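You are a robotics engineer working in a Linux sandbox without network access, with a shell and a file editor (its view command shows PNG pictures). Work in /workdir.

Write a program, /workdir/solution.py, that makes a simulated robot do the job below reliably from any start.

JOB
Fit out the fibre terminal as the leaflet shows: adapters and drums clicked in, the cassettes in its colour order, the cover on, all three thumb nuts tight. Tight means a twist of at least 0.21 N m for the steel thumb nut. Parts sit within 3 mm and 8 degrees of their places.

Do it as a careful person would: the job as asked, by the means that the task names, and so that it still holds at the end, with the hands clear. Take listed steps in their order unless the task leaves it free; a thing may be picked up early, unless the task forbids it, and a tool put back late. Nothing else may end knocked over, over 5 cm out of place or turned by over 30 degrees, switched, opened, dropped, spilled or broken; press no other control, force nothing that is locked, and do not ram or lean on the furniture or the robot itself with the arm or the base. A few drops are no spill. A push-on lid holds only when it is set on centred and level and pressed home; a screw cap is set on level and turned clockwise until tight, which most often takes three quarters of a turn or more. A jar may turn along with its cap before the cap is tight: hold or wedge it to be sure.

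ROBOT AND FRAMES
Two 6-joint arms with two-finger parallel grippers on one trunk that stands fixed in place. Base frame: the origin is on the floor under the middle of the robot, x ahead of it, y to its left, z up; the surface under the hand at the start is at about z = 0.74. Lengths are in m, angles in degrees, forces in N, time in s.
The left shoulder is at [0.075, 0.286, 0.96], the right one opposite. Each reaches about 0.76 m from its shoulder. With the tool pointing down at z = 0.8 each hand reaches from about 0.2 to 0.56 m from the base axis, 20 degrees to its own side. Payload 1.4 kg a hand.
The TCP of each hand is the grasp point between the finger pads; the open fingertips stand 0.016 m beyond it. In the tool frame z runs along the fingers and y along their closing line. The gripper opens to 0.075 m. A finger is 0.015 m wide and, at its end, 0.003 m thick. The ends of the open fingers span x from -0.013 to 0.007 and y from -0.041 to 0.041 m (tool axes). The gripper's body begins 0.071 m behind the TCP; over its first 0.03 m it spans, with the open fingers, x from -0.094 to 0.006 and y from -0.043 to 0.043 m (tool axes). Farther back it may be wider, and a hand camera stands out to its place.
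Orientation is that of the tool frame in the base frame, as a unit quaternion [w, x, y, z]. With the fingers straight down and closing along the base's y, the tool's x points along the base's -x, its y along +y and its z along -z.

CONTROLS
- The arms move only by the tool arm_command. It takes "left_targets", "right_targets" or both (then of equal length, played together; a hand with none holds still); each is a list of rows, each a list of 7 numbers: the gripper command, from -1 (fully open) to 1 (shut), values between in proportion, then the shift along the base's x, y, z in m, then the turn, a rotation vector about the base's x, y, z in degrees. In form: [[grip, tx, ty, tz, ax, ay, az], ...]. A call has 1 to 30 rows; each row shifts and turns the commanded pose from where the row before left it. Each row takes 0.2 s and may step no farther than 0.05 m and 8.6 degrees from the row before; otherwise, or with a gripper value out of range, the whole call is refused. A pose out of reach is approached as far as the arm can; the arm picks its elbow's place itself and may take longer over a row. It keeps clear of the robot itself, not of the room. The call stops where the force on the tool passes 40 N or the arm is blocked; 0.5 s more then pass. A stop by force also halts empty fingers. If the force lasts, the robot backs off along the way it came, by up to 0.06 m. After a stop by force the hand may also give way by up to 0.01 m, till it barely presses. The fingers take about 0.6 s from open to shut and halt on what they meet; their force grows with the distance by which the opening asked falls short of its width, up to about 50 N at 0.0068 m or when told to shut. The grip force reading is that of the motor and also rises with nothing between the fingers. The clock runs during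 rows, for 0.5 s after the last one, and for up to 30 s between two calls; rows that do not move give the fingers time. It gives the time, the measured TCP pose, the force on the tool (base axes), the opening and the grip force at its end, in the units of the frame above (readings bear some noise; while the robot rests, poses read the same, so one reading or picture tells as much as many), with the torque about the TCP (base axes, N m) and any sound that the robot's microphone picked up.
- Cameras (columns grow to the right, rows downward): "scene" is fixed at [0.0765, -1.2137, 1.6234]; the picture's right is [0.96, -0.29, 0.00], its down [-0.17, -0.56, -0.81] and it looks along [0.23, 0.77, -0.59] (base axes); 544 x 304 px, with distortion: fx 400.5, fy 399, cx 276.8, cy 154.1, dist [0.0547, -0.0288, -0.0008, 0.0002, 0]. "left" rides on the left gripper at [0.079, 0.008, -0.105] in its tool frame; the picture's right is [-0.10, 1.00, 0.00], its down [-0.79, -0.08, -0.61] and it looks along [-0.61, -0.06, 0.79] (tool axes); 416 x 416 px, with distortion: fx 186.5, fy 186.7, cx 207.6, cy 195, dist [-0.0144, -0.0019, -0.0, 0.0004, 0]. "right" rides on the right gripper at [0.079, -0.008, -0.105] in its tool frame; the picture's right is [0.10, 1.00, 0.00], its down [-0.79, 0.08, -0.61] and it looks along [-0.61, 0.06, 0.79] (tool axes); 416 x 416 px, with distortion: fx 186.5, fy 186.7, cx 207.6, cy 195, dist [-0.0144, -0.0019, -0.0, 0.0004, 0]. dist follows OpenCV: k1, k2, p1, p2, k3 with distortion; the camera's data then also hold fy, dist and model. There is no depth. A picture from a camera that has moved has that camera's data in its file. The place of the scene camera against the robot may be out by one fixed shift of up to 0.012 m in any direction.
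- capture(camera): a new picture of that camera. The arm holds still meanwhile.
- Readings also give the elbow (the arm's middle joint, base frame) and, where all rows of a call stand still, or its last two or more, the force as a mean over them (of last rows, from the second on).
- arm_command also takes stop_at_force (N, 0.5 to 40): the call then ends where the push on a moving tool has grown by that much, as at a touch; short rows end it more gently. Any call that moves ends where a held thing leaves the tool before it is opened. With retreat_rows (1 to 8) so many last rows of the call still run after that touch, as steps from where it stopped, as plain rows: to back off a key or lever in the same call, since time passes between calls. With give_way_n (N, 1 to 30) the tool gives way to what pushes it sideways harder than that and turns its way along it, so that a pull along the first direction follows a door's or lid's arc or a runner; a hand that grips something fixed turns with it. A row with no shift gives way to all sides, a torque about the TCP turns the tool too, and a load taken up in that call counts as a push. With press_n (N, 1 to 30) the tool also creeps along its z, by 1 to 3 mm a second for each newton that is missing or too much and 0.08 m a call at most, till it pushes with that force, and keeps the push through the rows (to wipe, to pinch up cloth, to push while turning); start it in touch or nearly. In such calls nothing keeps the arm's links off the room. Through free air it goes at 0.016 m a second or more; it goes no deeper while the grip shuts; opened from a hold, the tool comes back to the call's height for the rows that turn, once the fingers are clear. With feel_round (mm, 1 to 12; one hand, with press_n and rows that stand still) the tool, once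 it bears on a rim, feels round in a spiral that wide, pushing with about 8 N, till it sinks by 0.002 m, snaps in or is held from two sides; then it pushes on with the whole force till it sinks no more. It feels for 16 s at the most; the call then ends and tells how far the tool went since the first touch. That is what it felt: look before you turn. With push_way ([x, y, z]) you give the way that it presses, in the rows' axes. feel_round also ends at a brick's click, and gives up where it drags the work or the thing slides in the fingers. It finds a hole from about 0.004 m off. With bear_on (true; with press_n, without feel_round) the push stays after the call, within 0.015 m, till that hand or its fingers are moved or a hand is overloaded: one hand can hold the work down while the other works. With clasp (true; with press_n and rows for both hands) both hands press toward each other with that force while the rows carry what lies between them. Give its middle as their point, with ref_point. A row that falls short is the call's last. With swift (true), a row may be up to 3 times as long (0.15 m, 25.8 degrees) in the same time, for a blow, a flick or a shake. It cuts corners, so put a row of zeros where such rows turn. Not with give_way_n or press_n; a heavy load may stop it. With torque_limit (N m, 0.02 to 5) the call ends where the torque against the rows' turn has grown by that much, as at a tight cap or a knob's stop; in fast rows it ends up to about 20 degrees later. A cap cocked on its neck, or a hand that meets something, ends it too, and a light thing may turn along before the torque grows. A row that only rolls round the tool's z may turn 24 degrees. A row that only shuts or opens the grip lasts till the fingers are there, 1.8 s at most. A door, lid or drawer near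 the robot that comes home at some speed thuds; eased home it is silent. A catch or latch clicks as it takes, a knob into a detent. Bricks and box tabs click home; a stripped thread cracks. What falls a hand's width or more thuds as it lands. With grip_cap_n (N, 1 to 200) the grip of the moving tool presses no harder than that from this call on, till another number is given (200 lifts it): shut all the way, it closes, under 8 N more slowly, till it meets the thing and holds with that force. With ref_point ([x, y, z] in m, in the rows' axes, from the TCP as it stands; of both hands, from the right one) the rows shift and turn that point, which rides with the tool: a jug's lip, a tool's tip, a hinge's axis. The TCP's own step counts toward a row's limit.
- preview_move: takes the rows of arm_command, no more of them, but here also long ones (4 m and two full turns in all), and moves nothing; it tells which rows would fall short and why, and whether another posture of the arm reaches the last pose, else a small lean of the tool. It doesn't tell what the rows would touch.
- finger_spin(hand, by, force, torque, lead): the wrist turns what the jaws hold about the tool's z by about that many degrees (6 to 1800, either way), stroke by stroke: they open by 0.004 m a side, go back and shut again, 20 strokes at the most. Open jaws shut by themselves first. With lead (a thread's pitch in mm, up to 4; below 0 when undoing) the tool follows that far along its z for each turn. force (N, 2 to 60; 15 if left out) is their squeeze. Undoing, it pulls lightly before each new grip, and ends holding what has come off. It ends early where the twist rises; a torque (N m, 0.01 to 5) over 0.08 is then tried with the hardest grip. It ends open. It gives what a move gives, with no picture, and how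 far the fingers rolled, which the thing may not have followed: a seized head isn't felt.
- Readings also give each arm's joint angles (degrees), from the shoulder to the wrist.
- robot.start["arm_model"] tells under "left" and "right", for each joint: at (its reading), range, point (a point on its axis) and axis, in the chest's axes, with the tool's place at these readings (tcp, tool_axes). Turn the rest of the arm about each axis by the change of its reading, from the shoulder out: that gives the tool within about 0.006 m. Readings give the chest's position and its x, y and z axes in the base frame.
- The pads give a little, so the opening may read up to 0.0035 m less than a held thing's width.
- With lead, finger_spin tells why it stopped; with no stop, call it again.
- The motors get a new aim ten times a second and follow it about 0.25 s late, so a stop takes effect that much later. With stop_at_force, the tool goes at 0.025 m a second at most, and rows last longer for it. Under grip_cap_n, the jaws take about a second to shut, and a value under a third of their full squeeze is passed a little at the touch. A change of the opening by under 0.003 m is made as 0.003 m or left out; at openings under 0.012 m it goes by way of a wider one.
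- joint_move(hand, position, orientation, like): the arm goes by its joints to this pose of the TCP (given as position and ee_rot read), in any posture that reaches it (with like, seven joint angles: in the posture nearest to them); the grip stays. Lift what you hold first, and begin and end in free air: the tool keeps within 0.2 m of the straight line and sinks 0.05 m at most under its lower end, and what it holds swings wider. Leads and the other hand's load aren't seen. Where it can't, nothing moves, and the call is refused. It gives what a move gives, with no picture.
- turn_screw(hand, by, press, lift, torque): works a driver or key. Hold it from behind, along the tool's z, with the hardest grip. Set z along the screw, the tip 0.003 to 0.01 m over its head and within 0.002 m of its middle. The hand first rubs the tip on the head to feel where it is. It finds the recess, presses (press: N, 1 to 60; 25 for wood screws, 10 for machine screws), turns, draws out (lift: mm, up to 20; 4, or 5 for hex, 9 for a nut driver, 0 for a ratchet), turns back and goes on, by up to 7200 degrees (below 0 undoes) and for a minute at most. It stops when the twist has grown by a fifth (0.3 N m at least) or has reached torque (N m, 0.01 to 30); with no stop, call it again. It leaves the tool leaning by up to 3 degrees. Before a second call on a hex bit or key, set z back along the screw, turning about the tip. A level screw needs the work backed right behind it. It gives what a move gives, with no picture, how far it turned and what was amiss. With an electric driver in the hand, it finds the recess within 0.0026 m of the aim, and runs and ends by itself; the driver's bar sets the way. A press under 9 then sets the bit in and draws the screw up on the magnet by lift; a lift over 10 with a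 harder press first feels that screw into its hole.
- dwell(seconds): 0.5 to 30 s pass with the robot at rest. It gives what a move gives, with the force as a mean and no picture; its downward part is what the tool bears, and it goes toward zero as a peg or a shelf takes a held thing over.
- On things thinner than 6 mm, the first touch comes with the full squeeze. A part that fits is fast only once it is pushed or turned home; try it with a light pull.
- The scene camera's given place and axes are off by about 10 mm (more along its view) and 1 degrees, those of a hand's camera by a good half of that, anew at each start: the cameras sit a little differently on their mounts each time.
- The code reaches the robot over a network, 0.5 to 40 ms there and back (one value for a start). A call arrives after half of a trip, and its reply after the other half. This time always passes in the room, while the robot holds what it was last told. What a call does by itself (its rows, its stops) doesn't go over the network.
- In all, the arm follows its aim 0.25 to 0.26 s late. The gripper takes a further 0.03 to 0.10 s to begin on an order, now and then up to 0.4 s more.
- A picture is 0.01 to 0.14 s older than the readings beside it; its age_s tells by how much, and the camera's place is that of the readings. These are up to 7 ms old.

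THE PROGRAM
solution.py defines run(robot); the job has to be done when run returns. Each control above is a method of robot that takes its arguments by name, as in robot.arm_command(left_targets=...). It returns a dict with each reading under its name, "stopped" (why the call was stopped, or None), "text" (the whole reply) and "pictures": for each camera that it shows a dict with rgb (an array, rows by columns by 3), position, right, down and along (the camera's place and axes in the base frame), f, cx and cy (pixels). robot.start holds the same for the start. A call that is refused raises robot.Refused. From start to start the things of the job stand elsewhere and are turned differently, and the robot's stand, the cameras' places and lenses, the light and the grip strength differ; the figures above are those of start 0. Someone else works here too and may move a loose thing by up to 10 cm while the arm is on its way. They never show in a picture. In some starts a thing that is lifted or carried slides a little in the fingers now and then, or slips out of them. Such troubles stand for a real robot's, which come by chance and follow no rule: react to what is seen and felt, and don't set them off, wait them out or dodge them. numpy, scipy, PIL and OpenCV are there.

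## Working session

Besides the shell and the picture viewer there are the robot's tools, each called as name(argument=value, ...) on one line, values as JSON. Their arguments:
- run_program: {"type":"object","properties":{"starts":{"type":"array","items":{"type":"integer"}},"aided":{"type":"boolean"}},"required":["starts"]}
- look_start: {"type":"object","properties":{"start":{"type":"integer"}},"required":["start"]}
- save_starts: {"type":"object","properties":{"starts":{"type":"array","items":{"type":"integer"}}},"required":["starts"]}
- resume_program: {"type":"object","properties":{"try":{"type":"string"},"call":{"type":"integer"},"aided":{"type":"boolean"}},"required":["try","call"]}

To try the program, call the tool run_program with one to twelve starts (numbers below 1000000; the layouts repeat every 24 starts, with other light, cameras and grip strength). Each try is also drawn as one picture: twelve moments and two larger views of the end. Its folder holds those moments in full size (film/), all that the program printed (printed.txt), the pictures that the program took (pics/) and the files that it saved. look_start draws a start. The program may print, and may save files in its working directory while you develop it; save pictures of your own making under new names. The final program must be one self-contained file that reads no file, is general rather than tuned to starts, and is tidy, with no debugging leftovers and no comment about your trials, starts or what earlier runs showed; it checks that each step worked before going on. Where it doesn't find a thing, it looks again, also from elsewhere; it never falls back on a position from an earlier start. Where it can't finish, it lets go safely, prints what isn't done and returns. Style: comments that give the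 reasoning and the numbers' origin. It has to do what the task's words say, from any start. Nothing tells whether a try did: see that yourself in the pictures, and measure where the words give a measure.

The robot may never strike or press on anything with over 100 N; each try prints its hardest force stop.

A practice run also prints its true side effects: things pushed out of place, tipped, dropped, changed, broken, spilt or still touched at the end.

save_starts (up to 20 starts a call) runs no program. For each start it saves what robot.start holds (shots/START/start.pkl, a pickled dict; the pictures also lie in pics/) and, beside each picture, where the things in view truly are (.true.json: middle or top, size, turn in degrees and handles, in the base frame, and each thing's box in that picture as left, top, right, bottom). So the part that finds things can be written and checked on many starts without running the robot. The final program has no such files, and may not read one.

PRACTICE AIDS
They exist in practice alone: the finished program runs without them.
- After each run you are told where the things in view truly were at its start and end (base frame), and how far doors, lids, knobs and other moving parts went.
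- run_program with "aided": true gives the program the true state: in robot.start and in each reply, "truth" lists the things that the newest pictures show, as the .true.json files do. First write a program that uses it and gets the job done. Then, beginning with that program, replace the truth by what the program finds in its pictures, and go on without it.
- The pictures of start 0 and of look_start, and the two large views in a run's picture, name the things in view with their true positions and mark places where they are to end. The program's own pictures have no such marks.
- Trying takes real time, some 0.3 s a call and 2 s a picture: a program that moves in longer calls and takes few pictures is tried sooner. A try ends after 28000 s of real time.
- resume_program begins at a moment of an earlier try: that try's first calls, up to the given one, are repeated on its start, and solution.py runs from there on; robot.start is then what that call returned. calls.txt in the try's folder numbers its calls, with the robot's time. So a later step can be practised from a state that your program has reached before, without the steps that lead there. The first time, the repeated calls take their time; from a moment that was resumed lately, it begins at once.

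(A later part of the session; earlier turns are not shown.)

View /workdir/runs/030_start366/film.png

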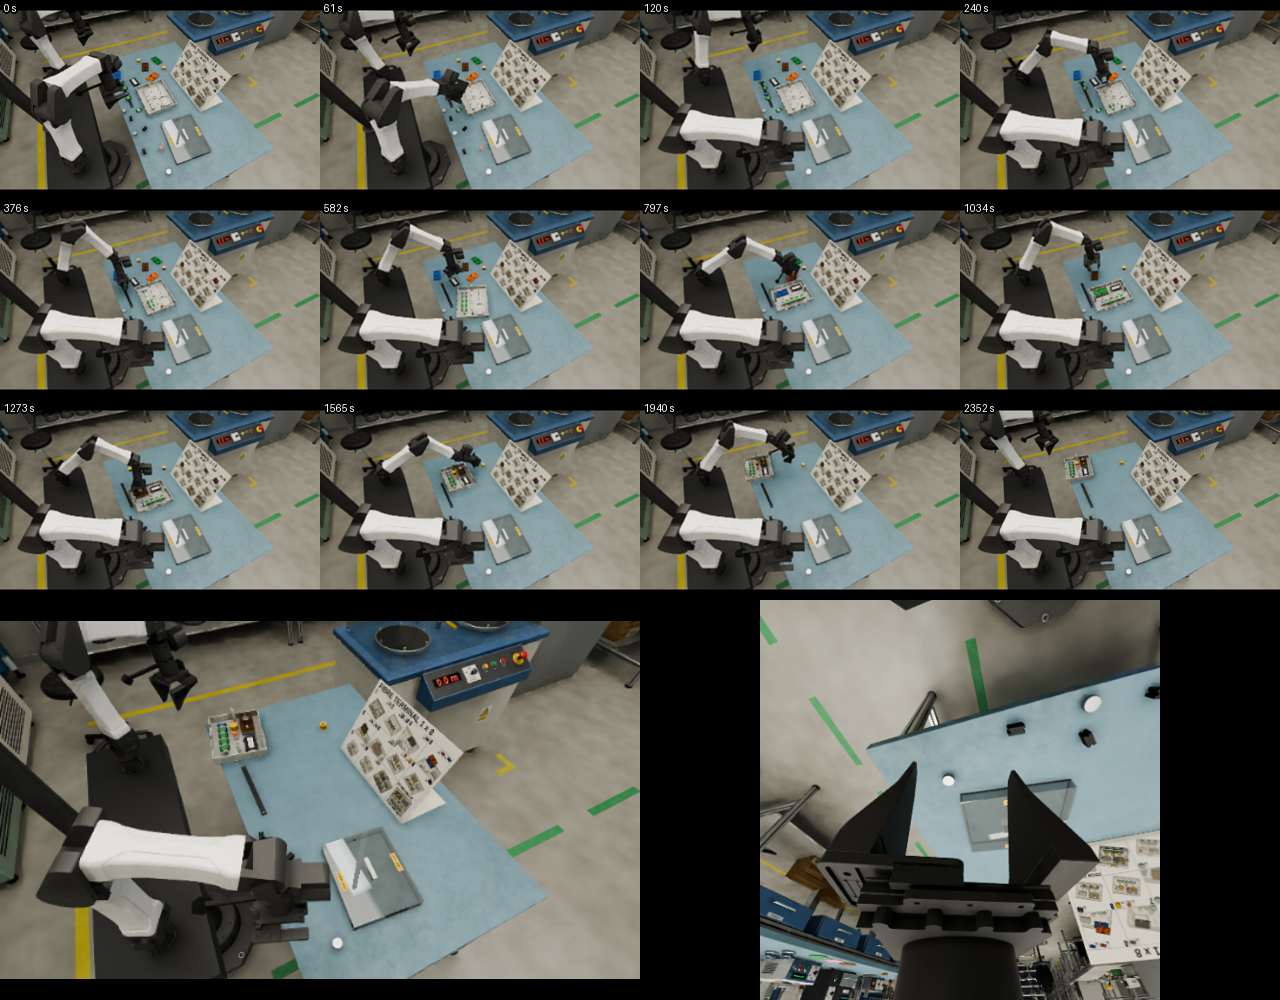

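```bash
cd /workdir/dev; grep -n -i "drum" ../runs/030_start366/log.txt | sed -E 's/ +/ /g' | cut -c1-190 | head -30; ./cl 030_start366 1039 1050; ./cl 030_start366 1264 1279; cat ../src/e_arm.py
```

```text
46:[125s c89 p27] stock drum 0.86 0.94 [642 420 0 0 0]
47:[125s c89 p27] stock drum 0.58 0.94 [788 227 0 0 0]
338:[902s c632 p117] PLAN stage drum left 35 [648 423 0 0 0] -> [535 350 0 0 0] 5.76
340:[906s c636 p118] refind drum [-5.4 -2.2 0. 0. 0. 0. ] 0.91
341:[912s c640 p119] refind drum [-2. -0.8 0. 0. 0. 0. ] 0.95
342:[919s c647 p119] took drum error -1.4 31.2 [-0.8 0. -2.3 0. -0.6 0. ]
343:[920s c648 p119] lifted drum 35.85
345:[922s c651 p120] grip drum 31.2 [ 3.1 0.3 1.2 0. -0.7 0. ] 0.84 0.7 => [ 2.1 0.2 1.2 0. -0.1 0. ]
346:[926s c654 p121] grip drum 31.2 [-0.1 0.2 0.1 0.1 0. 0.1] 0.85 0.73 => [0. 0. 0. 0. 0. 0.]
347:[933s c662 p122] refind drum [-1.6 0.5 -0. 0. 0. 0. ] 0.91
477:[1396s c919 p165] PLAN fit left drum left 22 1.45 2.42
478:[1402s c924 p166] refind drum [-1.7 3. 0. 0. 0. 0. ] 0.85
479:[1406s c928 p167] refind drum [-1. 1.2 0. 0. 0. 0. ] 0.94
480:[1412s c934 p167] took drum error -2.09 31.2 [-0.7 0. -1.1 0. -0.5 0. ]
481:[1413s c935 p167] lifted drum 33.23
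482:[1414s c937 p168] grip drum 31.2 [1.4 0.3 0.5 0.2 0.2 0. ] 0.81 0.82 => [1.3 0.2 0.4 0. 0. 0. ]
484:[1421s c941 p169] grip drum 31.1 [ 0.7 -0.1 -0.3 -0. -0.1 -0. ] 0.88 0.89 => [ 0. -0. 0.1 -0. -0. -0. ]
486:[1426s c946 p170] grip drum 31.1 [ 0.1 0. 0. 0. -0.1 0. ] 0.86 0.85 => [ 0. 0. 0. 0. -0. 0.]
494:[1439s c960 p172] INSPECT left drum [ 0. 0.1 0.6 -1. 0.4 0. ] 0.91
544:[1550s c1039 p184] PLAN rake drum left [788 227 0 0 0] [-18.5 41. 0. ] 122 4.42
545:[1556s c1042 p185] refind drum [8.4 0.8 0. 0. 0. 0. ] 0.86
546:[1564s c1048 p185] raked drum [-18.5 41. 0. ] [ 0.1 7.5 4.6 -1.2 0.6 -0.3]
548:[1572s c1054 p186] stock drum 0.36 0.5 [807 261 0 0 0]
568:[1615s c1089 p192] TROUBLE the drum is out of reach
570:[1621s c1093 p193] stock drum 0.33 0.45 [808 259 0 0 0]
571:[1621s c1093 p193] TROUBLE the drum is out of reach
587:[1634s c1102 p196] lie drum [806 249 40 18 88] [0.91, 0.85, 0.89]
588:[1634s c1102 p196] TROUBLE the drum is out of reach
602:[1663s c1111 p199] lie drum [810 251 37 15 86] [0.87, 0.96, 1.02]
603:[1663s c1111 p199] TROUBLE the drum is out of reach
1040 1554.8 arm l 15 g-0.33 [331 -86.2 -43.8] [22.8 -59.1 9.6] > [763.1 269.7 57.9] [0.5 0.5 -0.1] [-0.01 0.05 -0.03] 50.3 0.0 
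1043 1557.1 arm l 2 g1.00 [7.3 1.3 -30.9] [0 0 0] > [766 271.6 18.4] [-3.5 0.7 0.6] [0.0 0.07 -0.02] 0.0 44.8 
1044 1557.8 arm l 1 g1.00 [0.4 -0.2 5.4] [0 0 0] > [769 271 26.9] [3.0 -0.8 -0.6] [-0.01 0.04 0.0] 0.0 44.8 
1045 1558.5 arm l 1 g1.00 [-0.1 0 -0.8] [0 0 0] > [768.9 270.9 26.6] [1.1 -0.6 -0.4] [0.0 0.02 0.01] 0.0 44.8 
1046 1559.9 arm l 4 g1.00 [-1.4 0.2 -15.2] [0 0 0] > [770.4 270.1 21] [-2.2 0.4 1.9] [0.01 0.01 -0.01] 0.0 44.3 
1047 1562.2 arm l 9 g1.00 [-19.3 0.8 -35.8] [-0.1 5.9 0] > [765.9 270.8 9.5] [-3.8 0.9 3.4] [0.02 -0.05 -0.02] 0.0 44.4 
1048 1564.1 arm l 7 g1.00 [-16.5 49.2 -3.5] [0.3 0.8 1.9] > [758.5 310.3 13.8] [3.5 -3.0 1.8] [0.08 -0.05 0.22] 0.0 44.3 
1049 1565.4 arm l 3 g1.00 [31.9 -11.5 86.7] [-0.2 -7.8 -1.1] > [763.4 307.9 57.2] [-4.6 0.8 0.8] [0.03 -0.05 -0.01] 0.0 44.7 
1050 1566.5 arm l 1 g0.63 [0 0 0] [0 0 0] > [763.1 309.4 56.7] [1.0 0.7 -1.7] [0.01 -0.02 -0.01] 14.0 0.0 
1265 2024.6 arm l 11 g-0.33 [173.6 -17.2 -53.7] [1.7 -37 -10] > [770.4 342.1 60.4] [-4.8 0.2 0.6] [-0.01 0.03 0.02] 50.0 0.1 
1268 2027.6 arm l 2 g1.00 [7.6 1.1 -32.7] [0 0 0] > [771.7 342.9 14.9] [-7.5 -0.9 2.8] [-0.01 0.09 -0.06] 0.0 44.2 
1269 2028.3 arm l 1 g1.00 [0.6 -2 5.8] [0 0 0] > [780.3 341.3 30.3] [3.1 1.0 0.2] [-0.01 0.03 -0.02] 0.0 44.5 
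1270 2029.5 arm l 3 g1.00 [0 0 0] [0 0 0] > [776.6 341.4 22.8] [6.2 0.8 -0.7] [-0.01 0.05 -0.04] 0.0 44.5 
1271 2030.6 arm l 3 g1.00 [0 0 0] [0 0 0] > [776.6 341.3 22.7] [5.7 0.5 -0.9] [0.0 0.07 -0.01] 0.0 44.6 
1272 2031.7 arm l 3 g1.00 [0 0 0] [0 0 0] > [776.6 341.3 22.7] [5.6 0.7 -0.4] [-0.03 0.04 -0.02] 0.0 44.9 
1273 2032.8 arm l 3 g1.00 [0 0 0] [0 0 0] > [776.5 341.2 22.6] [5.0 0.4 -1.3] [0.04 0.09 0.01] 0.0 44.3 
1274 2033.5 arm l 1 g1.00 [0.2 -0.5 2.1] [0 0 0] > [775.8 341.3 23.2] [1.8 1.1 -0.4] [0.02 0.05 0.0] 0.0 44.3 
1275 2034.7 arm l 3 g1.00 [-1 -0.7 -12.9] [0 0 0] > [778.8 340.5 24.1] [-9.0 -1.1 1.8] [0.0 -0.07 0.0] 0.0 44.2 
1276 2037.0 arm l 9 g1.00 [-20.2 -1 -37.3] [-0.8 6.2 0.5] > [772.7 339.8 9.4] [4.9 0.5 0.2] [0.0 -0.01 -0.01] 0.0 44.7 
1277 2041.1 arm l 18 g1.00 [-132.2 -6.5 0.7] [-0.3 1.3 0.1] > [632.5 331.3 -9.1] [0.8 0.7 0.0] [0.02 0.02 0.02] 0.0 44.6 
1278 2042.0 arm l 2 g1.00 [17 -1 60.9] [1 -2.5 -0.6] > [640.3 330.3 40.1] [0.1 -0.2 -0.6] [0.0 -0.11 -0.01] 0.0 44.0 
1279 2043.0 arm l 1 g0.63 [0 0 0] [0 0 0] > [639.5 330.7 39.2] [-0.1 0.3 -0.4] [0.02 0.01 0.01] 14.0 0.1 


# -------------------------------------------------------------------- arms

STIFFNESS = np.array([80, 80, 80, 10, 10, 10]) * 1e3  # N mm a radian, from pressing on the table
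LEAST_BEND = 24 * DEG  # with a straighter elbow the arm follows its rows late and badly
MOST_BEND = 143 * DEG  # beyond it the wrist meets the arm's own base
WIDEST = 75.0
SHUT = 0.0
# The robot stops short of its own beam, a box with this far corner. Spheres (x, y, z in
# tool axes, radius) give the poses that preview_move refuses for that, to within 10 mm.
BEAM = np.array([145, 412, 103])
SPHERES = np.array([(91, 0, -121, 33), (-45, 0, -150, 68), (-11, 25, -31, 57), (-11, -25, -31, 57),
                    (-79, 50, -53, 34), (-79, -50, -53, 34)])


class Arm:
    """One arm. Its true joint angles are the readings plus offsets that calibration finds."""

    def __init__(self, robot, name):
        self.robot, self.name, self.shoulder = robot, name, SHOULDERS[name]
        self.side = np.sign(self.shoulder[1])
        self.offsets = np.zeros(6)
        self.read(robot.start)
        picture = robot.start["pictures"][name]
        axes = Rotation.from_matrix(np.transpose([picture[k] for k in ("right", "down", "along")]))
        self.lean = np.zeros(3)
        self.bracket = inverse(self.tool) @ frame(np.multiply(picture["position"], 1e3) - TABLE, axes.as_matrix())
        self.eye = self.bracket[:3, 3]  # where the robot takes the camera to be
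        self.aim, self.goal, self.asked = self.q, self.tool, WIDEST
        self.trim = np.zeros(3)  # shift of the aim that makes up for friction and sag
        self.weight = 0.0  # of what is held, in N
        self.thing = self.hold = self.grip = None  # what is held, how, and its pose in the tool's axes
        self.seen = None  # that pose as pictures show it, with their errors
        self.heard = ""
        self.balance = np.ones(3)  # gains of the camera's colours
        self.table_colour = np.log(TABLE_COLOUR)  # as this camera last saw it
        self.in_step = True  # whether the robot's commanded pose is known to be self.aim

    def read(self, reply):
        """Take in the readings. The position has the finest steps, so it is trusted most."""
        w, x, y, z = reply[self.name + "_ee_rot"]
        angles = np.delete(reply[self.name + "_joint angles"], 2) - [0, 0, 0, 0, 90, 0]
        angles = angles * DEG * [-self.side, 1, 1, 1, -self.side, -self.side]
        position = np.multiply(reply[self.name + "_position"], 1e3) - TABLE
        pose, J = forward(self.shoulder, angles)
        turn = rot_vector(Rotation.from_quat([x, y, z, w]).as_matrix() @ pose[:3, :3].T)
        scale = np.r_[[1 / 0.1] * 3, [1 / 0.0006] * 3]  # rounding of the readings: mm, radians
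        A, b = J * scale[:, None], np.r_[position - pose[:3, 3], turn] * scale
        self.q = angles + np.linalg.solve(A.T @ A + np.eye(6) / 0.0006 ** 2, A.T @ b)
        self.opening = reply[self.name + "_grip_width"] * 1e3
        self.force = np.array(reply[self.name + "_contact_force"], float)
        self.moment = np.array(reply[self.name + "_moment"], float)  #dbg

    def true_pose(self, q):
        return forward(self.shoulder, q + self.offsets)[0]

    @property
    def mount(self):
        """The camera's pose in the tool's axes; a lean about the fingertips keeps them where they are seen."""
        return nudged(TIP, np.r_[0, 0, 0, self.lean]) @ inverse(TIP) @ self.bracket

    @property
    def tool(self):
        return self.true_pose(self.q)

    @property
    def load(self):
        """The pose of what is held."""
        return self.tool @ self.grip

    @property
    def wrench(self):
        """Force (N) and torque (N mm) of the tool, from how far the joints trail their aim."""
        J = forward(self.shoulder, self.q + self.offsets)[1]
        return np.linalg.solve(J.T, STIFFNESS * (self.aim - self.q))

    def leeway(self, poses):
        """How far (mm) these poses lie inside the arm's working range.

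        The range ends where the elbow is nearly straight or sharply bent, at the beam, in
        front of the other arm, and 3 degrees before each stop; there a degree counts as 3 mm.
        """
        q, short = backward(self.shoulder, poses)
        read = q - self.offsets
        stops = np.minimum(read - RANGES[:, 0], RANGES[:, 1] - read).min(-1)
        # The wrist's offset brings its stop nearer, the more so the straighter the elbow is.
        early = (self.offsets[3] + 0.5 * DEG) * 85 * DEG / np.maximum(read[..., 2], 30 * DEG)
        stops = np.minimum(stops, np.pi / 2 - early - read[..., 3]) - 3 * DEG
        stops = np.minimum(stops, MOST_BEND - read[..., 2])
        slack = (UPPER_ARM + FOREARM) * (1 - np.cos((LEAST_BEND + self.offsets[2]) / 2))
        centres = apply(poses, SPHERES[:, :3])
        centres[..., 1] = abs(centres[..., 1])
        beam = (np.linalg.norm(np.maximum(centres - BEAM, 0), axis=-1) - SPHERES[:, 3]).min(-1) - 10
        return np.min([3 * stops / DEG, -short - slack, beam, poses[..., 1, 3] * self.side + 240], 0)

    def access(self, poses):
        """The leeway for coming down to these poses from above, where the arm may fall a little short."""
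        return np.minimum(self.leeway(poses), self.leeway(raised(poses, 45)) + 12)

    def aim_for(self, pose, push=(0, 0, 0), twist=0.0):
        """The reading to ask for so that the tool comes to the pose and pushes with
        that force and that twist (N mm) about the vertical."""
        q = backward(self.shoulder, moved(pose, self.trim), LEAST_BEND + self.offsets[2] - 2 * DEG)[0]
        wrench = np.r_[np.add(push, self.weight * UP), 0, 0, twist]
        aim = q - self.offsets + forward(self.shoulder, q)[1].T @ wrench / STIFFNESS
        return np.clip(aim, RANGES[:, 0] + DEG, RANGES[:, 1] - DEG)

    def take_in(self, reply):
        self.read(reply)
        self.heard += " ".join(line for line in reply["text"].splitlines() if line.startswith("heard"))
        if reply["stopped"]:
            self.fall_out(reply["stopped"])

    def fall_out(self, why):
        self.aim, self.goal, self.trim, self.in_step = self.q, self.tool, np.zeros(3), False
        raise Stopped(f"the {self.name} arm: {why}")

    def check_arrival(self, within):
        """Rows that the robot cuts short are not reported, so the pose is checked."""
        if np.linalg.norm((self.goal - self.tool)[:3, 3]) > within:
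            self.fall_out("it did not get to its place")

    def play(self, aims, opening=None, stride=45, **options):
        """Go through the aims by the joints, in rows of at most stride mm, 8 degrees, and 11 at a joint."""
        self.asked = self.asked if opening is None else min(opening, WIDEST)
        rows, last = [], forward(self.shoulder, self.aim)[0]
        for aim in aims:
            for count in itertools.count(int(abs(aim - self.aim).max() / (11 * DEG)) + 1):
                poses = [last] + [forward(self.shoulder, q)[0] for q in np.linspace(self.aim, aim, count + 1)[1:]]
                steps = np.array([np.r_[b[:3, 3] - a[:3, 3], rot_vector(b[:3, :3] @ a[:3, :3].T) / DEG]
                                  for a, b in zip(poses, poses[1:])])
                if (np.linalg.norm(steps.reshape(-1, 2, 3), axis=2) <= [stride, 8.2]).all():
                    break
            rows += [[1 - 2 * self.asked / WIDEST, *(s[:3] / 1e3), *s[3:]] for s in steps]
            self.aim, last = aim, poses[-1]
        for i in range(0, len(rows), 30):
            targets = {self.name + "_targets": np.array(rows[i:i + 30]).tolist()}
            self.take_in(self.robot.arm_command(**targets, **options))

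    def line(self, goal, down=0.0, **options):
        """Move in a straight line, ending with a downward push of so many N."""
        step = step_to(self.goal, goal)
        count = int(max(np.linalg.norm(step[:3]) / 25, np.linalg.norm(step[3:]) / (7 * DEG))) + 1
        shares = np.arange(1, count + 1) / count
        aims = [self.aim_for(between(self.goal, goal, s), -down * UP * (s == 1)) for s in shares]
        self.goal = goal
        self.play(aims, **options)

    def touch(self, goal, down=3.0):
        """Come down onto something at 25 mm a second; four times that may strike with 40 N.

        The push is added only then, as in free air it would bend the wrist aside.
        """
        self.line(goal, stride=5)
        if down:
            self.line(goal, down, stride=5)

    def cross(self, goal, height, fence, opening=None):
        """Go straight up, across by the joints, and straight down to the goal. On the way
        across, the hand and its load stay above the height and short of x = fence."""
        bulk = hand_points(WIDEST, self.mount)
        if self.thing:
            bulk = np.vstack([bulk, apply(self.grip, self.thing.kind.corners)])

        def column(pose):
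            rise = max(height - apply(pose, bulk)[:, 2].min(), 0)
            return [raised(pose, z) for z in np.linspace(0, rise, int(np.ceil(rise / 35)) + 1)]

        up, down = column(self.goal), column(goal)[::-1]
        if not self.in_step:
            self.play([self.aim_for(pose) for pose in up])
            self.fall_in()
            up = up[-1:]
        a, b = (backward(self.shoulder, pose, LEAST_BEND)[0] for pose in (up[-1], down[0]))
        count = int(max(apart(up[-1], down[0]) / 80, abs(b - a).max() / (25 * DEG))) + 1
        across = [column(forward(self.shoulder, q)[0])[-1] for q in np.linspace(a, b, count + 1)[1:-1]]
        across = [moved(pose, [min(fence - apply(pose, bulk)[:, 0].max(), 0), 0, 0]) for pose in across]
        self.goal, self.trim = goal, np.zeros(3)
        self.play([self.aim_for(pose) for pose in up[1:] + across + down + [goal]], opening)
        self.check_arrival(30)

    def fall_in(self):
        """A stop leaves the commanded pose unknown; a joint move to the present aim sets it anew."""
        pose = forward(self.shoulder, self.aim)[0]
        x, y, z, w = Rotation.from_matrix(pose[:3, :3]).as_quat()
        position = ((pose[:3, 3] + TABLE) / 1e3).tolist()
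        with contextlib.suppress(self.robot.Refused):  # then it is tried again on the next way
            self.take_in(self.robot.joint_move(hand=self.name, position=position, orientation=[w, x, y, z]))
            self.in_step = True

    def settle(self, goal, within=(1.0, 1.0, 2.0), tries=4, **options):
        """Move to a pose in free air and correct the aim till the readings agree with it."""
        for _ in range(tries):
            self.line(goal, **options)
            self.catch_up()
            miss = goal[:3, 3] - self.tool[:3, 3]
            if (abs(miss) < within).all():
                break
            self.trim = self.trim + 0.7 * np.clip(miss, -8, 8)
        self.check_arrival(14)

    def catch_up(self):
        """Friction holds the elbow back by a degree. From nearly straight, it lags for seconds by much more."""
        for _ in range(4):
            if abs(self.aim - self.q)[2] > 3 * DEG:
                self.play([self.aim] * 3)

    def jaws(self, opening, **options):
        self.play([self.aim], opening, **options)

    def look(self, clutter):
        """A picture may be 0.14 s older than the readings, so it is only taken with the arm at rest."""
        for _ in range(6):
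            before = self.tool
            self.read(self.robot.dwell(seconds=0.5))
            if np.linalg.norm((self.tool - before)[:3, 3]) < 1:
                break
            DEV('still moving', (self.tool - before)[:3, 3])  #dbg
        shot = Shot(self.robot.capture(camera=self.name)["pictures"][self.name], self, clutter)
        DEV.shot(shot)  #dbg
        return shot

    def find_fingers(self, shots):
        """Set the camera's place on its mount by the outlines of the open fingers.

        It may be 20 mm off, mostly along the view. The fingers are darker than
        nearly anything behind them, so only clear edges count.
        """
        def outline(opening):
            corners = [(FINGER_OUTLINE + [0, opening / 2, 0]) * [1, side, 1] for side in (-1, 1)]
            return Shape(lines=[pair for c in corners for pair in zip(c, c[1:])], spacing=1)

        views = [(shot, outline(shot.opening)) for shot in shots]
        shifts = np.transpose(mesh(span(9, 1), span(9, 1), span(22, 2))) @ self.mount[:3, :3].T
        scores = 0
        for shot, shape in views[:4]:
            shot.refresh()
            shot.fingers[:] = False
            scores = scores + shot.scan(shape, shot.tool @ frame(shifts), most=60)
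        shift = shifts[scores.argmax()]
        for radius in (3, 2, 1.5, 1.5):
            found = []
            for shot, shape in views:
                off, weight, J = shot.measure(shot.tool @ frame(shift), *shape.edges(self.mount[:3, 3]), radius)
                found.append(np.c_[J[:, :3], off, weight ** 2 / (1 + (off / (0.3 * radius)) ** 2)])
            J, off, weight = np.split(np.vstack(found), [3, 4], axis=1)
            shift = shift + np.linalg.solve(J.T @ (J * weight) + 0.01 * np.eye(3), J.T @ (weight * off)).ravel()
        self.bracket = moved(self.bracket, -shift)
        for shot in shots:
            shot.refresh()
```

```bash
cd /workdir; cat src/c_parts.py
```

```text
# All sizes below were measured in close pictures of the hand cameras. A part's
# origin is the middle of its underside, with x along its longer side.

SLOTS = [(-75.8, 6.7)] + [(-44.3 + 37.9 * i, 13.2) for i in range(4)]  # middle, half width
RAIL_Y, STACK, CRADLE, MIDDLE_ROW, POST_X, NOTCHES = -55, (-55, 47), (62, 47), -8, 113, (-70, 0, 70)
HALF_X, HALF_Y, WALL, RIM, FLOOR = 130, 105, 3.4, 32.8, 3.1
LID = 33.6  # the cover's top, over its own rim
THREAD = 6.6  # turns of a nut on its stud, with a pitch of 1 mm
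HANDLE = (-34.5, 34.5, -6.7, 6.7, LID, 57.3)
FINGERTIPS = np.array([[-6.5, 0, 16], [6.5, 0, 16]])  # the ends of a finger's edge, in tool axes


def housing_solids():
    """Boxes and tubes of the housing without its floor; -y is the notched front."""
    inner_x, inner_y = HALF_X - WALL, HALF_Y - WALL
    boxes = mirrored((inner_x, HALF_X, -HALF_Y, HALF_Y, FLOOR, RIM), y=False)
    boxes += [(-inner_x, inner_x, inner_y, HALF_Y, FLOOR, RIM), (-inner_x, inner_x, -HALF_Y, -inner_y, FLOOR, 11)]
    ends = [-inner_x] + [x + side for x in NOTCHES for side in (-11, 11)] + [inner_x]
    boxes += [(a, b, -HALF_Y, -inner_y, 11, RIM) for a, b in zip(ends[::2], ends[1::2])]
    rail = [(-94, 94, -8, 8, FLOOR, 17)]
    ends = [-94] + [x + side * half for x, half in SLOTS for side in (-1, 1)] + [94]
    for a, b in zip(ends[::2], ends[1::2]):
        rail += mirrored((a, b, 1.7, 8, 17, 24), x=False)
    cradle = [(-36, 36, -20, 20, FLOOR, 9)] + mirrored((40.4, 44.8, -16, 16, FLOOR, 15.5), y=False)
    cradle += mirrored((30, 40, 25.3, 30, FLOOR, 15.7))
    tubes = [(*STACK, 2.7, 0, FLOOR, 46.6), (0, MIDDLE_ROW, 14.6, 11.6, FLOOR, 9)]
    for side in (-1, 1):
        tubes += [(STACK[0] + side * 38, STACK[1], 2.7, 0, FLOOR, 42.8), (side * 62, MIDDLE_ROW, 4.8, 0, FLOOR, 18.5),
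                  (side * POST_X, 0, 8, 0, FLOOR, 63), (side * POST_X, 0, 2.7, 0, 63, 74)]
    return boxes + shifted(rail, 0, RAIL_Y) + shifted(cradle, *CRADLE), tubes


def adapter_shape(half, caps):
    boxes = [(-half, half, -13.7, 13.7, 0, 9)] + mirrored((half, half + 4.7, -1.5, 1.5, 0, 9), y=False)
    for x in caps:
        boxes += mirrored((x - 4.4, x + 4.4, 13.7, 18.9, 1, 8), x=False)
    return Shape(boxes, lines=[((-half, y, 9), (half, y, 9)) for y in (-4.25, 4.25)], spacing=1)


def cassette_shape():
    boxes = [(-50, 50, -28, 28, 0, 4)] + mirrored((-50, 50, 25.1, 28, 4, 9), x=False)
    boxes += mirrored((47.1, 50, -25.1, 25.1, 4, 9), y=False)
    return Shape(boxes, [(0, 0, 9.2, 3.7, 4, 8.5)] + [(x, 0, 12.5, 11.1, 4, 7.5) for x in (-29, 29)])


def grommet_shape():
    return Shape([(-10.6, 10.6, -2.1, 2.1, 3, 22)] + mirrored((-14.2, 14.2, 2.1, 7.5, 0, 22), x=False), spacing=1)


def cover_lines():
    """The cover is clear, so its edges are drawn as lines that nothing of it hides."""
    label = np.array(rectangle(30, 8, LID + 0.3))
    return np.array([*rectangle(HALF_X - 0.8, HALF_Y - 0.8, LID), *label + [0, 87.4, 0], *label - [0, 87.4, 0]])


def housing_shape():
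    boxes, tubes = housing_solids()
    return Shape([(-HALF_X, HALF_X, -HALF_Y, HALF_Y, 0, FLOOR), *boxes], tubes, spacing=2.5)


def patch(xs, ys, z):
    return np.transpose(mesh(xs, ys, [z]))


def disc(radius, z):
    return np.vstack([[0, 0, 0], circle(8) * radius / 2, circle(8) * radius]) + z * UP


# Degrees about the jaws' closing line. At 52 the camera would be as low as the fingertips.
TILTS = (-8, 0, 8, 16, 22, 28, 35, 42, 49)


class Hold:
    """A way to hold a part: across width, with the fingers ending tip above its underside.

    It has one tool pose (in the part's axes) for each heading that the part's symmetry
    makes alike. A rough hold is off the middle, or steep, and only serves to fetch the part.
    """

    def __init__(self, width, tip, tilt, headings, at=(0, 0), turn=0, rough=False):
        self.width, self.tip, self.tilt, self.turn = width, tip, tilt, turn
        self.rough = rough or tilt > 35
        R = pointing(0, tilt * DEG)
        # The middle of the pads' ends comes over the place, their lowest corner to tip.
        position = -R @ [0, 0, 11]
        position[2] = tip - (FINGERTIPS @ R.T)[:, 2].min()
        self.headings = np.multiply(headings, DEG)
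        self.pose = flat(*at, turn * DEG) @ frame(position, R)
        self.poses = flat(0, 0, self.headings) @ self.pose
        self.slack = 5  # by which the shut jaws may miss the width
        self.release = self  # the hold as which the part is put down again


class Kind:
    """A sort of thing. Its marks are points of known colour, the most telling first. Each of
    its grasps is (width, tip, place, turn), the first being the one by which it is fitted.
    Shut fingertips press it home at its button, and draw it along by one of its handles.
    The more the hand is tilted, the flatter the camera's view; tight fits bear less of that.
    Its coat gives the colour at any point of its surface, if that is not all of the first mark's."""

    def __init__(self, name, count, shape, marks=(), grasps=(), hull=None, button=None, handles=None,
                 steepest=35, coat=None):
        self.name, self.count, self.shape, self.marks, self.steepest = name, count, shape, marks, steepest
        self.coat = coat or (lambda *point: marks[0][0] if marks else "light")
        self.round = not len(shape.boxes)
        self.height, self.radius = shape.high[2], shape.radius
        self.small = bool(self.radius < 40)  # such a part is easily mistaken, for something else or as it lies
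        self.tall = self.height > 2 * shape.high[:2].min()  # such a part may tip
        self.button = np.array(button or (0, 0, self.height))
        self.handles = np.array(handles or [self.button])
        self.hull = hull or (shape if self.round else Shape([np.c_[shape.low, shape.high]], spacing=20))
        self.corners = np.array(list(itertools.product(*np.c_[shape.low, shape.high])))
        self.half = shape.high[:2]
        sides = [np.linspace(a, b, int(np.linalg.norm(np.subtract(b, a)) / 12) + 2) for a, b in rectangle(*self.half, 0)]
        self.outline = circle(12) * self.radius if self.round else np.vstack(sides)
        headings = range(0, 360, 15 if self.round else 180)
        self.holds = [Hold(width, tip, tilt, headings, *place, rough=i > 0)
                      for i, (width, tip, *place) in enumerate(grasps) for tilt in TILTS]
        if self.round:  # it shoots out of fingers that end short of its middle, as steep ones easily do
            self.holds[-2:] = [Hold(hold.width, min(hold.tip, 6), hold.tilt, headings, (4, 0)) for hold in self.holds[-2:]]

    def skin(self):
        """Points of the surface, the normals there, and their colours."""
        points, normals = self.shape.surface()
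        return points, normals, np.array([self.coat(*point) for point in points])

    def middle(self):
        return (self.skin[0].min(0) + self.skin[0].max(0)) / 2

    def beyond(self, poses, points):
        """How far, in plan view, points lie outside the footprint at each pose."""
        local = abs(apply(inverse(poses), points)[..., :2])
        if self.round:
            return np.linalg.norm(local, axis=-1) - self.radius
        x, y = np.moveaxis(local - self.half, -1, 0)
        return np.hypot(np.maximum(x, 0), np.maximum(y, 0)) + np.minimum(np.maximum(x, y), 0)


def adapter(colour, count, half, caps):
    marks = [(colour, patch(span(half - 2, 2.2), (-11, -8, 8, 11), 9)), ("pale", patch(span(half - 2, 2.2), [0], 9)),
             ("black", patch(caps, (-16.5, 16.5), 8))]
    return Kind(colour + " adapter", count, adapter_shape(half, caps), marks,
                [(38, 0), (2 * half + 9.4, 0, (0, 0), 90)], steepest=28,
                coat=lambda x, y, z: "black" if abs(y) > 13.7 else "plain" if abs(y) < 4.25 and z > 8 else colour)


def housing():
    """It is slid by a wall: at the corners' sides, the middles, and between the notches."""
    kind = Kind("housing", 1, housing_shape(), hull=Shape(*housing_solids(), spacing=20))
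    places = [((x, HALF_Y - WALL / 2), 0) for x in (-100, -35, 35, 100)] + [((HALF_X - WALL / 2, y), 90) for y in (-65, 65)]
    kind.holds = [Hold(WALL, 16, tilt, (0, 180), at, turn + flip)
                  for at, turn in places for flip in (0, 180) for tilt in (0, 16, 28)]
    return kind


HOUSING = housing()
SINGLE, TWIN = adapter("blue", 1, 6.4, [0]), adapter("green", 4, 12.9, [-6.4, 6.4])
SPLITTER = Kind("splitter", 1, Shape([(-40, 40, -25, 25, 0, 12)], lines=rectangle(32, 10.9, 12)),
                [("pale", patch(span(29, 9.7), (-8.5, 8.5), 12)), ("black", patch(span(36, 12), (-21, -16, 16, 21), 12))],
                [(50, 0), (50, 0, (-25, 0))], handles=[(-28, 0, 12), (28, 0, 12)],
                coat=lambda x, y, z: "light" if abs(x) < 32 and abs(y) < 10.9 and z > 11 else "black")
CASSETTES = [Kind(colour + " cassette", 1, cassette_shape(), [(colour, patch(span(47, 15.7), span(25, 12.5), 7))],
                  [(56, 0), (56, 0, (-35, 0))], button=(20, 18, 4), handles=[(-29, 0, 4), (29, 0, 4)])
             for colour in ("blue", "orange", "green", "brown")]  # from the bottom up, as in the leaflet
NUT = Kind("thumb nut", 3, Shape(tubes=[(0, 0, 7, 2.8, 0, 5.2), (0, 0, 14, 0, 5.2, 13.5), (0, 0, 13, 0, 14.6, 15)], spacing=1),
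           [("steel", disc(11, 15))], [(28, 3)], hull=Shape(tubes=[(0, 0, 14, 0, 0, 15)]), steepest=16,
           coat=lambda *point: "light")
CAPSULE = Kind("capsule", 1, Shape(tubes=[(0, 0, 10.55, 0, 1.1, 24.4), (0, 0, 10.85, 0, 24.4, 28.9), (0, 0, 9.45, 0, 29.6, 30)], spacing=1),
               [("orange", disc(8, 30))], [(22, 12)], hull=Shape(tubes=[(0, 0, 11, 0, 0, 30)]),
               coat=lambda x, y, z: "orange" if z > 24.4 else "light")
DRUM = Kind("drum", 2, Shape(tubes=[(0, 0, 14.5, 5, 0, 16), (0, 0, 14.5, 0, 16, 19.9), (0, 0, 16.25, 11.6, 19.9, 22.1)], spacing=1),
            [("yellow", disc(14, 22))], [(32, 12)], steepest=22)
GROMMET = Kind("grommet", 3, grommet_shape(), [("black", np.transpose(mesh(span(12, 6), (-5, 5), (2, 20))))],
               [(15, 6), (15, 12, (-8, 0)), (29, 12, (0, 0), 90)], steepest=28)
COVER = Kind("cover", 1, Shape([HANDLE], lines=[*cover_lines(), *rectangle(HALF_X, HALF_Y, 0)], spacing=2),
             [("yellow", patch(span(27, 6.75), (83, 92), LID)), ("yellow", patch(span(27, 6.75), (-83, -92), LID)),
              ("pale", patch(span(30, 10), (-3, 3), 57))],
             [(14, LID + 3)], hull=Shape([(-HALF_X, HALF_X, -HALF_Y, HALF_Y, 0, LID), HANDLE], spacing=15),
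             handles=[(0, -80, LID), (0, 80, LID), (-90, 0, LID), (90, 0, LID)])
BY_HANDLE = [Hold(14, RIM + LID + 4, tilt, (0, 180)) for tilt in TILTS]  # holds on the closed housing
KINDS = [COVER, SPLITTER, *CASSETTES, TWIN, SINGLE, DRUM, CAPSULE, GROMMET, NUT]

# What stays put: the strip that the adapters lie on, the leaflet on its easel (which leans
# back by 25 degrees from its front, -y), and the beam that carries the arms.
STRIP = Kind("strip", 1, Shape([(-130, 130, -7, 7, 0, 8)], spacing=2), [("black", patch(span(126, 6), (-4, 4), 8))])
EASEL = Shape([(-225, 225, 0.36 * z - 85, 85, z, z + 40) for z in range(0, 320, 40)], spacing=200)
LEAFLET = Kind("leaflet", 1, EASEL, hull=EASEL)
TRUNK = Kind("trunk", 1, Shape([(-135, 135, -380, 380, 0, 165)], spacing=200))


class Seat:
    """Where a part belongs in the housing. Its underside meets the guides at the height
    entry. It is pressed home with push (N), or, without one, till it clicks."""

    def __init__(self, name, kind, x, y, z, entry, push=None):
        self.name, self.kind, self.pose, self.push = name, kind, frame([x, y, z]), push
        self.depth = entry - z
        self.thing, self.fast = None, False
        self.tries = 0  # to press or screw home what is on it
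        self.turns = THREAD  # that a nut may still need


def leaflet_steps():
    """The seats of steps 2 to 10 of the leaflet; within each list the order is free."""
    sides = (("left", -1), ("right", 1))
    return [
        [Seat(f"adapter {i + 1}", TWIN if i else SINGLE, x, RAIL_Y, 17, 24) for i, (x, _) in enumerate(SLOTS)],
        [Seat("splitter", SPLITTER, *CRADLE, 9, 16, 10)],
        *[[Seat(kind.name, kind, *STACK, FLOOR + 9 * i, 46, 6)] for i, kind in enumerate(CASSETTES)],
        [Seat("stack nut", NUT, *STACK, FLOOR + 36, 46.6, 4)],
        [Seat("capsule", CAPSULE, 0, MIDDLE_ROW, FLOOR, 9, 8)]
        + [Seat(f"{name} drum", DRUM, 62 * side, MIDDLE_ROW, FLOOR, 18.5) for name, side in sides],
        [Seat(f"grommet {i + 1}", GROMMET, x, WALL / 2 - HALF_Y, 11, RIM, 12) for i, x in enumerate(NOTCHES)],
        [Seat("cover", COVER, 0, 0, RIM, 44, 14)],
        [Seat(f"{name} cover nut", NUT, POST_X * side, 0, RIM + LID, 74, 4) for name, side in sides],
    ]


@functools.cache
def assembly(*seats):
    """The housing with the parts of these seats, as one shape."""
    parts = [(HOUSING.shape, np.zeros(3))] + [(seat.kind.shape, seat.pose[:3, 3]) for seat in seats]
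    return Shape(np.vstack([shape.boxes + place[:, None] for shape, place in parts]),
                 np.vstack([shape.tubes + (x, y, 0, 0, z, z) for shape, (x, y, z) in parts]),
                 np.vstack([shape.lines + place for shape, place in parts]), spacing=2.5)


# The hand, in tool axes. At these depths z a finger runs from its front face back
# to the given x and is so thick; measured in pictures of one hand by the other.
FINGER_Z = np.array([16, 6, -5, -12, -22, -31, -44, -52])
FINGER_BACK = np.array([-6.5, -16, -27, -35, -47, -62, -96, -96])
FINGER_THICK = np.array([2.8, 4.5, 6.4, 7.6, 11.7, 15.5, 21.5, 24])
FINGER_FRONT = 6.8
BODY = [(-96, 10, -48, 48, -101, -62), (-76, -12, -32, 32, -170, -101)]
# The outline of a finger as its own camera sees it: x, y beyond half the opening, z.
FINGER_OUTLINE = np.array([(-39.9, 1.9, -23), (-22.8, 0.5, -5), (-5.5, 0.3, 16), (6.5, 0.3, 16),
                           (6.5, 2.8, 16), (7, 7.4, -11.5), (7.1, 11.7, -22), (7, 19.4, -40)])
TIP = frame([0, 0, 16])


def hand_pieces(opening):
    """Corner points of convex pieces that together make up the hand."""
    pieces = [list(itertools.product(*np.reshape(box, (3, 2)))) for box in BODY]
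    for side in (-1, 1):
        levels = [[(x, side * (opening / 2 + y), z) for x in (FINGER_FRONT, back) for y in (0, thick)]
                  for z, back, thick in zip(FINGER_Z, FINGER_BACK, FINGER_THICK)]
        levels.append([(x, y, -70) for x, y, _ in levels[-1]])
        pieces += [lower + upper for lower, upper in zip(levels, levels[1:])]
    return np.array(pieces, float)


def hand_points(opening, mount):
    """Points over the hand's surface, closest together near the fingertips."""
    points = []
    for z in (16, 12, 7, 1, -6, -14, -23, -33, -44, -54):
        back, thick = (np.interp(-z, -FINGER_Z, table) for table in (FINGER_BACK, FINGER_THICK))
        for x in np.linspace(back, FINGER_FRONT, int((FINGER_FRONT - back) / (6 - z / 8)) + 2):
            points += [(x, side * (opening / 2 + y), z) for side in (-1, 1) for y in (0, thick)]
    for box in BODY:
        points += itertools.product(np.linspace(*box[:2], 5), np.linspace(*box[2:4], 5), box[5:])
    # The camera is a 20 mm cube just behind its lens, on a stick from the motor.
    cube = apply(mount, list(itertools.product((-11, 0, 11), (-11, 0, 11), (-22, 0))))
    return np.vstack([points, cube, np.linspace((-12, 0, -120), cube.mean(0), 6)])
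```

```bash
cd /workdir/dev; cat devtools.py; cat sc.py; cat x7.py; ls -d ../runs/*start{270,318,342,246,222,198,174,150,126,102}* 2>/dev/null; for r in 022_start270 025_start318 026_start342; do echo == $r; grep -E "drum" ../runs/$r/log.txt | grep -E "rake|lie|TROUBLE|refind|stock" | sed -E 's/ +/ /g' | cut -c1-130 | head -24; done
```

```text
import os, pickle, time, traceback, numpy as np, builtins
np.set_printoptions(precision=1,suppress=True,linewidth=190)
class Dev:
    def __init__(s):
        live='/runs/' in os.getcwd() or os.path.exists('.link')
        s.f=open('log.txt','w') if live else None; s.g=open('calls.log','w') if live else None
        s.meta=[]; s.t0=time.time(); s.truth=None; s.clock=0; s.n=0; s.hook=lambda job: None; s.nut=lambda *a: None; s.saved=0
    def __call__(s,*a):
        builtins.print(f'[{s.clock:.0f}s c{s.n} p{len(s.meta)-1}]',*[round(float(x),2) if isinstance(x,(float,np.floating)) else x for x in a],file=s.f,flush=True)
    def shot(s,shot):
        shot.index=len(s.meta); s.meta.append(dict(balance=shot.arm.balance,truth=s.truth,scene=s.scene(),arm=shot.arm.name,q=shot.q,opening=shot.opening,focal=shot.focal,centre=shot.centre,lens=shot.lens,mount=shot.arm.mount,offsets=shot.arm.offsets,fits=[],time=s.clock,clutter=None,table=shot.arm.table_colour))
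        if s.g and len(s.meta)%25==0: pickle.dump(s.meta,open('meta.pkl','wb'))
    def scene(s):
        j=getattr(s,'J',None); return j and dict(H=j.housing.pose,things=[(t.kind.name,t.pose,t.seat and t.seat.name,t.held) for t in j.things],fixtures=[(t.kind.name,t.pose) for t in j.fixtures],table=j.table)
    def fit(s,shot,name,pose,share,tag=''):
        if hasattr(shot,'index') and s.meta: s.meta[shot.index]['fits'].append((name,np.linalg.inv(shot.pose)@pose,share,tag)); s.meta[shot.index].update(mount=shot.arm.mount,offsets=shot.arm.offsets,table=shot.arm.table_colour)
    def six(s,v): return np.r_[v[:3],np.degrees(v[3:])]
    def xyw(s,T): return np.array([T[0,3],T[1,3],np.degrees(np.arctan2(T[1,0],T[0,0])),T[2,3],np.degrees(np.arccos(min(1,T[2,2])))]).round().astype(int)
    def stock(s,kind,score,pose,sure): s('stock',kind.name,score,sure,s.xyw(pose))
    def rest(s,kind,rated): pass
    def crash(s): s('CRASH',traceback.format_exc())
    def job(s,job): s.J=job; s.hook(job)
    def height(s,job,shot,seat):
        import lib; S=job.place_of(seat,0); P,sh=shot.search(lib.NUT.shape,lib.raised(S,lib.span(5,1)[:,None]+4),lib.SEATED); s.fit(shot,lib.NUT.name,P,sh,'nut'); s('height',s.six(lib.step_to(S,P))[2],sh)
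    def truly(s,job,arm):
        "estimated and true place of the held part's middle in the housing's axes, turned to the hand's heading"
        import lib
        if not s.truth: return
        L=s.truth if isinstance(s.truth,list) else s.truth.get('things',[]); k=arm.thing.kind
        H=next((t for t in L if 'housing' in t['name']),None); key={'blue adapter':'single','green adapter':'twin'}.get(k.name,k.name.split()[0] if 'cass' in k.name else k.name.split()[-1])
        mid=lib.apply(arm.load,[0,0,k.height/2]); C=[t for t in L if key in t['name'] and ('cass' in t['name'])==('cass' in k.name)]
        if not H or not C: return
        t=min(C,key=lambda t:np.linalg.norm(np.multiply(t['centre'],1e3)-lib.TABLE-mid)); c=np.multiply(t['centre'],1e3)-lib.TABLE
        if np.linalg.norm(c-mid)>40: return
        w=lib.yaw_of(job.housing.pose); w=w+lib.wrapped(np.radians(H['yaw'])-w,np.pi); Ht=lib.flat(H['centre'][0]*1e3,H['centre'][1]*1e3,w)
        e=lib.apply(lib.inverse(job.housing.pose),mid)-lib.apply(lib.inverse(Ht),c); h=lib.yaw_of(lib.inverse(job.housing.pose)@arm.tool)
        s('truly',k.name,e@lib.rot(2,h),'tilt',t['tilt'],'est',np.degrees(np.arccos(min(1,(lib.inverse(job.housing.pose)@arm.load)[2,2]))))
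    def watch(s,robot):
        class W:
            start=robot.start; Refused=robot.Refused
            def __getattr__(w,k):
                def f(**kw):
                    r=getattr(robot,k)(**kw); s.clock=r.get('time',s.clock); s.truth=r.get('truth',s.truth); s.last=r; s.n+=1
                    h=next((n for n in('left','right') if n+'_targets' in kw or n in(kw.get('hand'),kw.get('camera'))),'left'); rows=np.array(kw.get(h+'_targets',[[0]*7]))
                    extra=[l[:200] for l in r['text'].splitlines() if not l.startswith(('left','right','chest','time','stops so','truth'))] if k!='capture' else ''
                    if s.g and k!='capture': builtins.print(s.n,f'{s.clock:.1f}',k[:3],h[0],len(rows),f'g{rows[-1,0]:.2f}',rows[:,1:4].sum(0)*1e3,rows[:,4:].sum(0),{a:b for a,b in kw.items() if np.isscalar(b) and a not in('hand','camera')} or '','>',np.array(r[h+'_position'])*1e3-[0,0,740],r[h+'_contact_force'],r[h+'_moment'],round(r[h+'_grip_width']*1e3,1),r[h+'_grasp_force'],extra or '',file=s.g,flush=True)
                    for l in extra:
                        if l.startswith('heard') and 'snap' not in l: s('HEARD',l)
                    return r
                return f
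        s.truth=robot.start.get('truth'); return W()
    def save(s):
        if s.g: pickle.dump(s.meta,open('meta.pkl','wb'))
        s('cpu',time.process_time(),'wall',time.time()-s.t0)
DEV=Dev()
"job with the scene that was logged with a picture"
from rv import *; import mock,io
KK={**KINDS,'leaflet':LEAFLET,'trunk':TRUNK}
def load(run,i,cls=None):
    M=meta(run)[0]; sc=M[i]['scene']; j=(cls or mock.Mock)(mock.Rb); j.acts=[]; j.worst=(0,'',0); j.housing.pose=sc['H']; j.table=sc['table']
    j.fixtures=[Thing(KK[n],T) for n,T in sc['fixtures']]
    j.strip=next((t for t in j.fixtures if t.kind is STRIP),None); j.leaflet=next((t for t in j.fixtures if t.kind is LEAFLET),None); seats={s.name:s for s in sum(j.steps,[])}
    for n,T,seat,held in sc['things']:
        t=Thing(KK[n],T); t.held=held; j.things.append(t)
        if seat: j.assign(seats[seat],t); seats[seat].fast=True
    for a in j.arms:
        m=next((m for m in M[i::-1] if m['arm']==a.name),None); a.offsets=m['offsets']; a.lean=np.zeros(3); a.bracket=m['mount']; a.balance=m.get('balance',np.ones(3)); a.table_colour=m['table']; a.q=m['q']
    return j
def jshot(j,run,i):
    s=shot(run,i); s.clutter=[(t.kind.hull if t.kind is COVER else t.kind.shape,t.pose) for t in j.obstacles()]; return s
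from lib import *; import lib,os
N=int(os.getcwd().split('start')[-1].split('/')[0]) if 'start' in os.getcwd() else 0
CAP=4300
def hook(job):
    adv=job.advance; last=[0,0]; crash=DEV.crash; n=[0]
    def advance(s):
        c=sum(x.fast for st in job.steps for x in st)
        if c>last[0]: last[:]=c,DEV.clock
        if DEV.clock>CAP or DEV.clock>last[1]+750: raise KeyboardInterrupt
        adv(s)
    def crashed():
        crash(); n[0]+=1
        if n[0]>2: raise KeyboardInterrupt
    job.advance=advance; DEV.crash=crashed
def run(robot):
    DEV.hook=hook; lib.print=lambda *a: None
    try: lib.run(robot)
    except KeyboardInterrupt: DEV.save()
    print(round(DEV.clock),[s.name for s in sum(DEV.J.open_steps(),[])])
../runs/013_start126
../runs/020_start246
../runs/022_start270
../runs/025_start318
../runs/026_start342
../runs/028_start342
../runs/029_start342
== 022_start270
[119s c89 p27] stock drum 0.85 0.79 [644 421 0 0 0]
[119s c89 p27] stock drum 0.63 0.84 [788 224 0 0 0]
[1295s c863 p163] refind drum [ 6.2 -0.7 0. 0. 0. 0. ] 0.84
[1298s c868 p164] refind drum [-1.5 -0.2 0. 0. 0. 0. ] 0.91
[1376s c945 p178] refind drum [-7.8 0.3 0. 0. 0. 0. ] 0.93
[1384s c951 p180] refind drum [ 2.5 1. -0. 0. 0. 0. ] 0.81
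[1387s c955 p181] refind drum [-0.7 0.9 0. 0. 0. 0. ] 0.89
[1421s c990 p186] PLAN rake drum left [788 224 0 0 0] [-134.3 14. 0. ] 122 -1.16
[1426s c993 p187] refind drum [8.6 3.4 0. 0. 0. 0. ] 0.83
[1436s c998 p187] raked drum [-134.3 14. 0. ] [ 1.1 -25. 2.9 3.4 -0. -1.2]
[1442s c1002 p188] stock drum 0.52 0.5 [766 230 0 0 0]
[1442s c1002 p188] PLAN rake drum left [766 230 0 0 0] [-134.3 13.4 0. ] 130 -2.07
[1449s c1005 p189] refind drum [-9.6 10.1 0. 0. 0. 0. ] 0.49
[1458s c1010 p189] raked drum [-134.3 13.4 0. ] [ -0.4 -25.8 5.3 3.5 -0.2 -0.9]
[1464s c1015 p190] stock drum 0.63 0.55 [745 234 0 0 0]
[1464s c1015 p190] PLAN rake drum left [745 234 0 0 0] [-134.4 12.9 0. ] 138 -2.36
[1469s c1018 p191] refind drum [ 3. -2.2 0. 0. 0. 0. ] 0.45
[1479s c1023 p191] raked drum [-134.4 12.9 0. ] [ -1.5 -26.4 7.3 4.1 -0.4 -1.1]
[1487s c1028 p192] stock drum 0.73 0.63 [647 250 0 0 0]
[1490s c1031 p193] refind drum [-2.6 3.2 0. 0. 0. 0. ] 0.47
[1493s c1035 p194] refind drum [6.3 0.5 0. 0. 0. 0. ] 0.43
[1604s c1117 p206] TROUBLE the right drum does not enter its guides
[1618s c1130 p208] refind drum [-5.3 -4. 0. 0. 0. 0. ] 0.43
[1649s c1149 p212] refind drum [4.9 3. 0. 0. 0. 0. ] 0.45
== 025_start318
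[139s c91 p27] stock drum 0.87 0.87 [644 422 0 0 0]
[139s c91 p27] stock drum 0.56 0.85 [789 225 0 0 0]
[844s c564 p110] refind drum [ 5.9 -0.5 0. 0. 0. 0. ] 0.84
[851s c569 p111] refind drum [-2.3 -0. 0. 0. 0. 0. ] 0.9
[871s c590 p114] refind drum [-1.2 -0.5 0. 0. 0. 0. ] 0.85
[1186s c699 p147] stock drum 0.95 0.77 [540 422 0 0 0]
[1261s c736 p159] stock drum 0.85 0.79 [788 231 0 0 0]
== 026_start342
[127s c90 p27] stock drum 0.87 0.9 [642 420 0 0 0]
[127s c90 p27] stock drum 0.6 0.99 [788 227 0 0 0]
[838s c594 p114] PLAN rake drum left [788 227 0 0 0] [-134.3 13.4 0. ] 122 -0.71
[852s c597 p115] refind drum [8. 2.6 0. 0. 0. 0. ] 0.91
[862s c602 p115] raked drum [-134.3 13.4 0. ] [ 0.8 -23.7 3.7 3.4 0.1 -1.1]
[870s c607 p116] stock drum 0.45 0.51 [752 238 0 0 0]
[1437s c927 p168] refind drum [4.8 0.4 0. 0. 0. 0. ] 0.88
[1441s c931 p169] refind drum [-0.7 -1.2 0. 0. 0. 0. ] 0.96
[1465s c955 p172] refind drum [-1.8 0.5 0. 0. 0. 0. ] 0.98
[1469s c958 p173] refind drum [ 1.5 -1.4 0. 0. 0. 0. ] 0.84
[1472s c962 p174] refind drum [-1.1 -0.4 0. 0. 0. 0. ] 0.96
[1539s c1016 p182] PLAN rake drum left [753 235 0 0 0] [-134.4 12.6 0. ] 130 -2.07
[1545s c1019 p183] refind drum [-2.5 9.8 0. 0. 0. 0. ] 0.48
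[1545s c1019 p183] TROUBLE the drum is not where it was
[1551s c1022 p184] stock drum 0.26 0.52 [752 241 0 0 0]
[1551s c1022 p184] PLAN rake drum left [752 241 0 0 0] [-134.5 11.5 0. ] 130 -1.6
[1556s c1025 p185] refind drum [0.9 0.4 0. 0. 0. 0. ] 0.47
[1556s c1025 p185] TROUBLE the drum is not where it was
[1568s c1032 p187] stock drum 0.27 0.49 [750 235 0 0 0]
[1568s c1032 p187] PLAN rake drum left [750 235 0 0 0] [-122. 57.9 0. ] 130 -1.04
[1576s c1035 p188] refind drum [-2.8 12.3 0. 0. 0. 0. ] 0.51
[1576s c1035 p188] TROUBLE the drum is not where it was
[1592s c1044 p191] lie drum [762 236 106 16 88] [1.01, 0.89, 0.91]
[1592s c1044 p191] PLAN rake drum left [752 239 106 10 0] [-122.3 57.1 0. ] 130 -1.22
```

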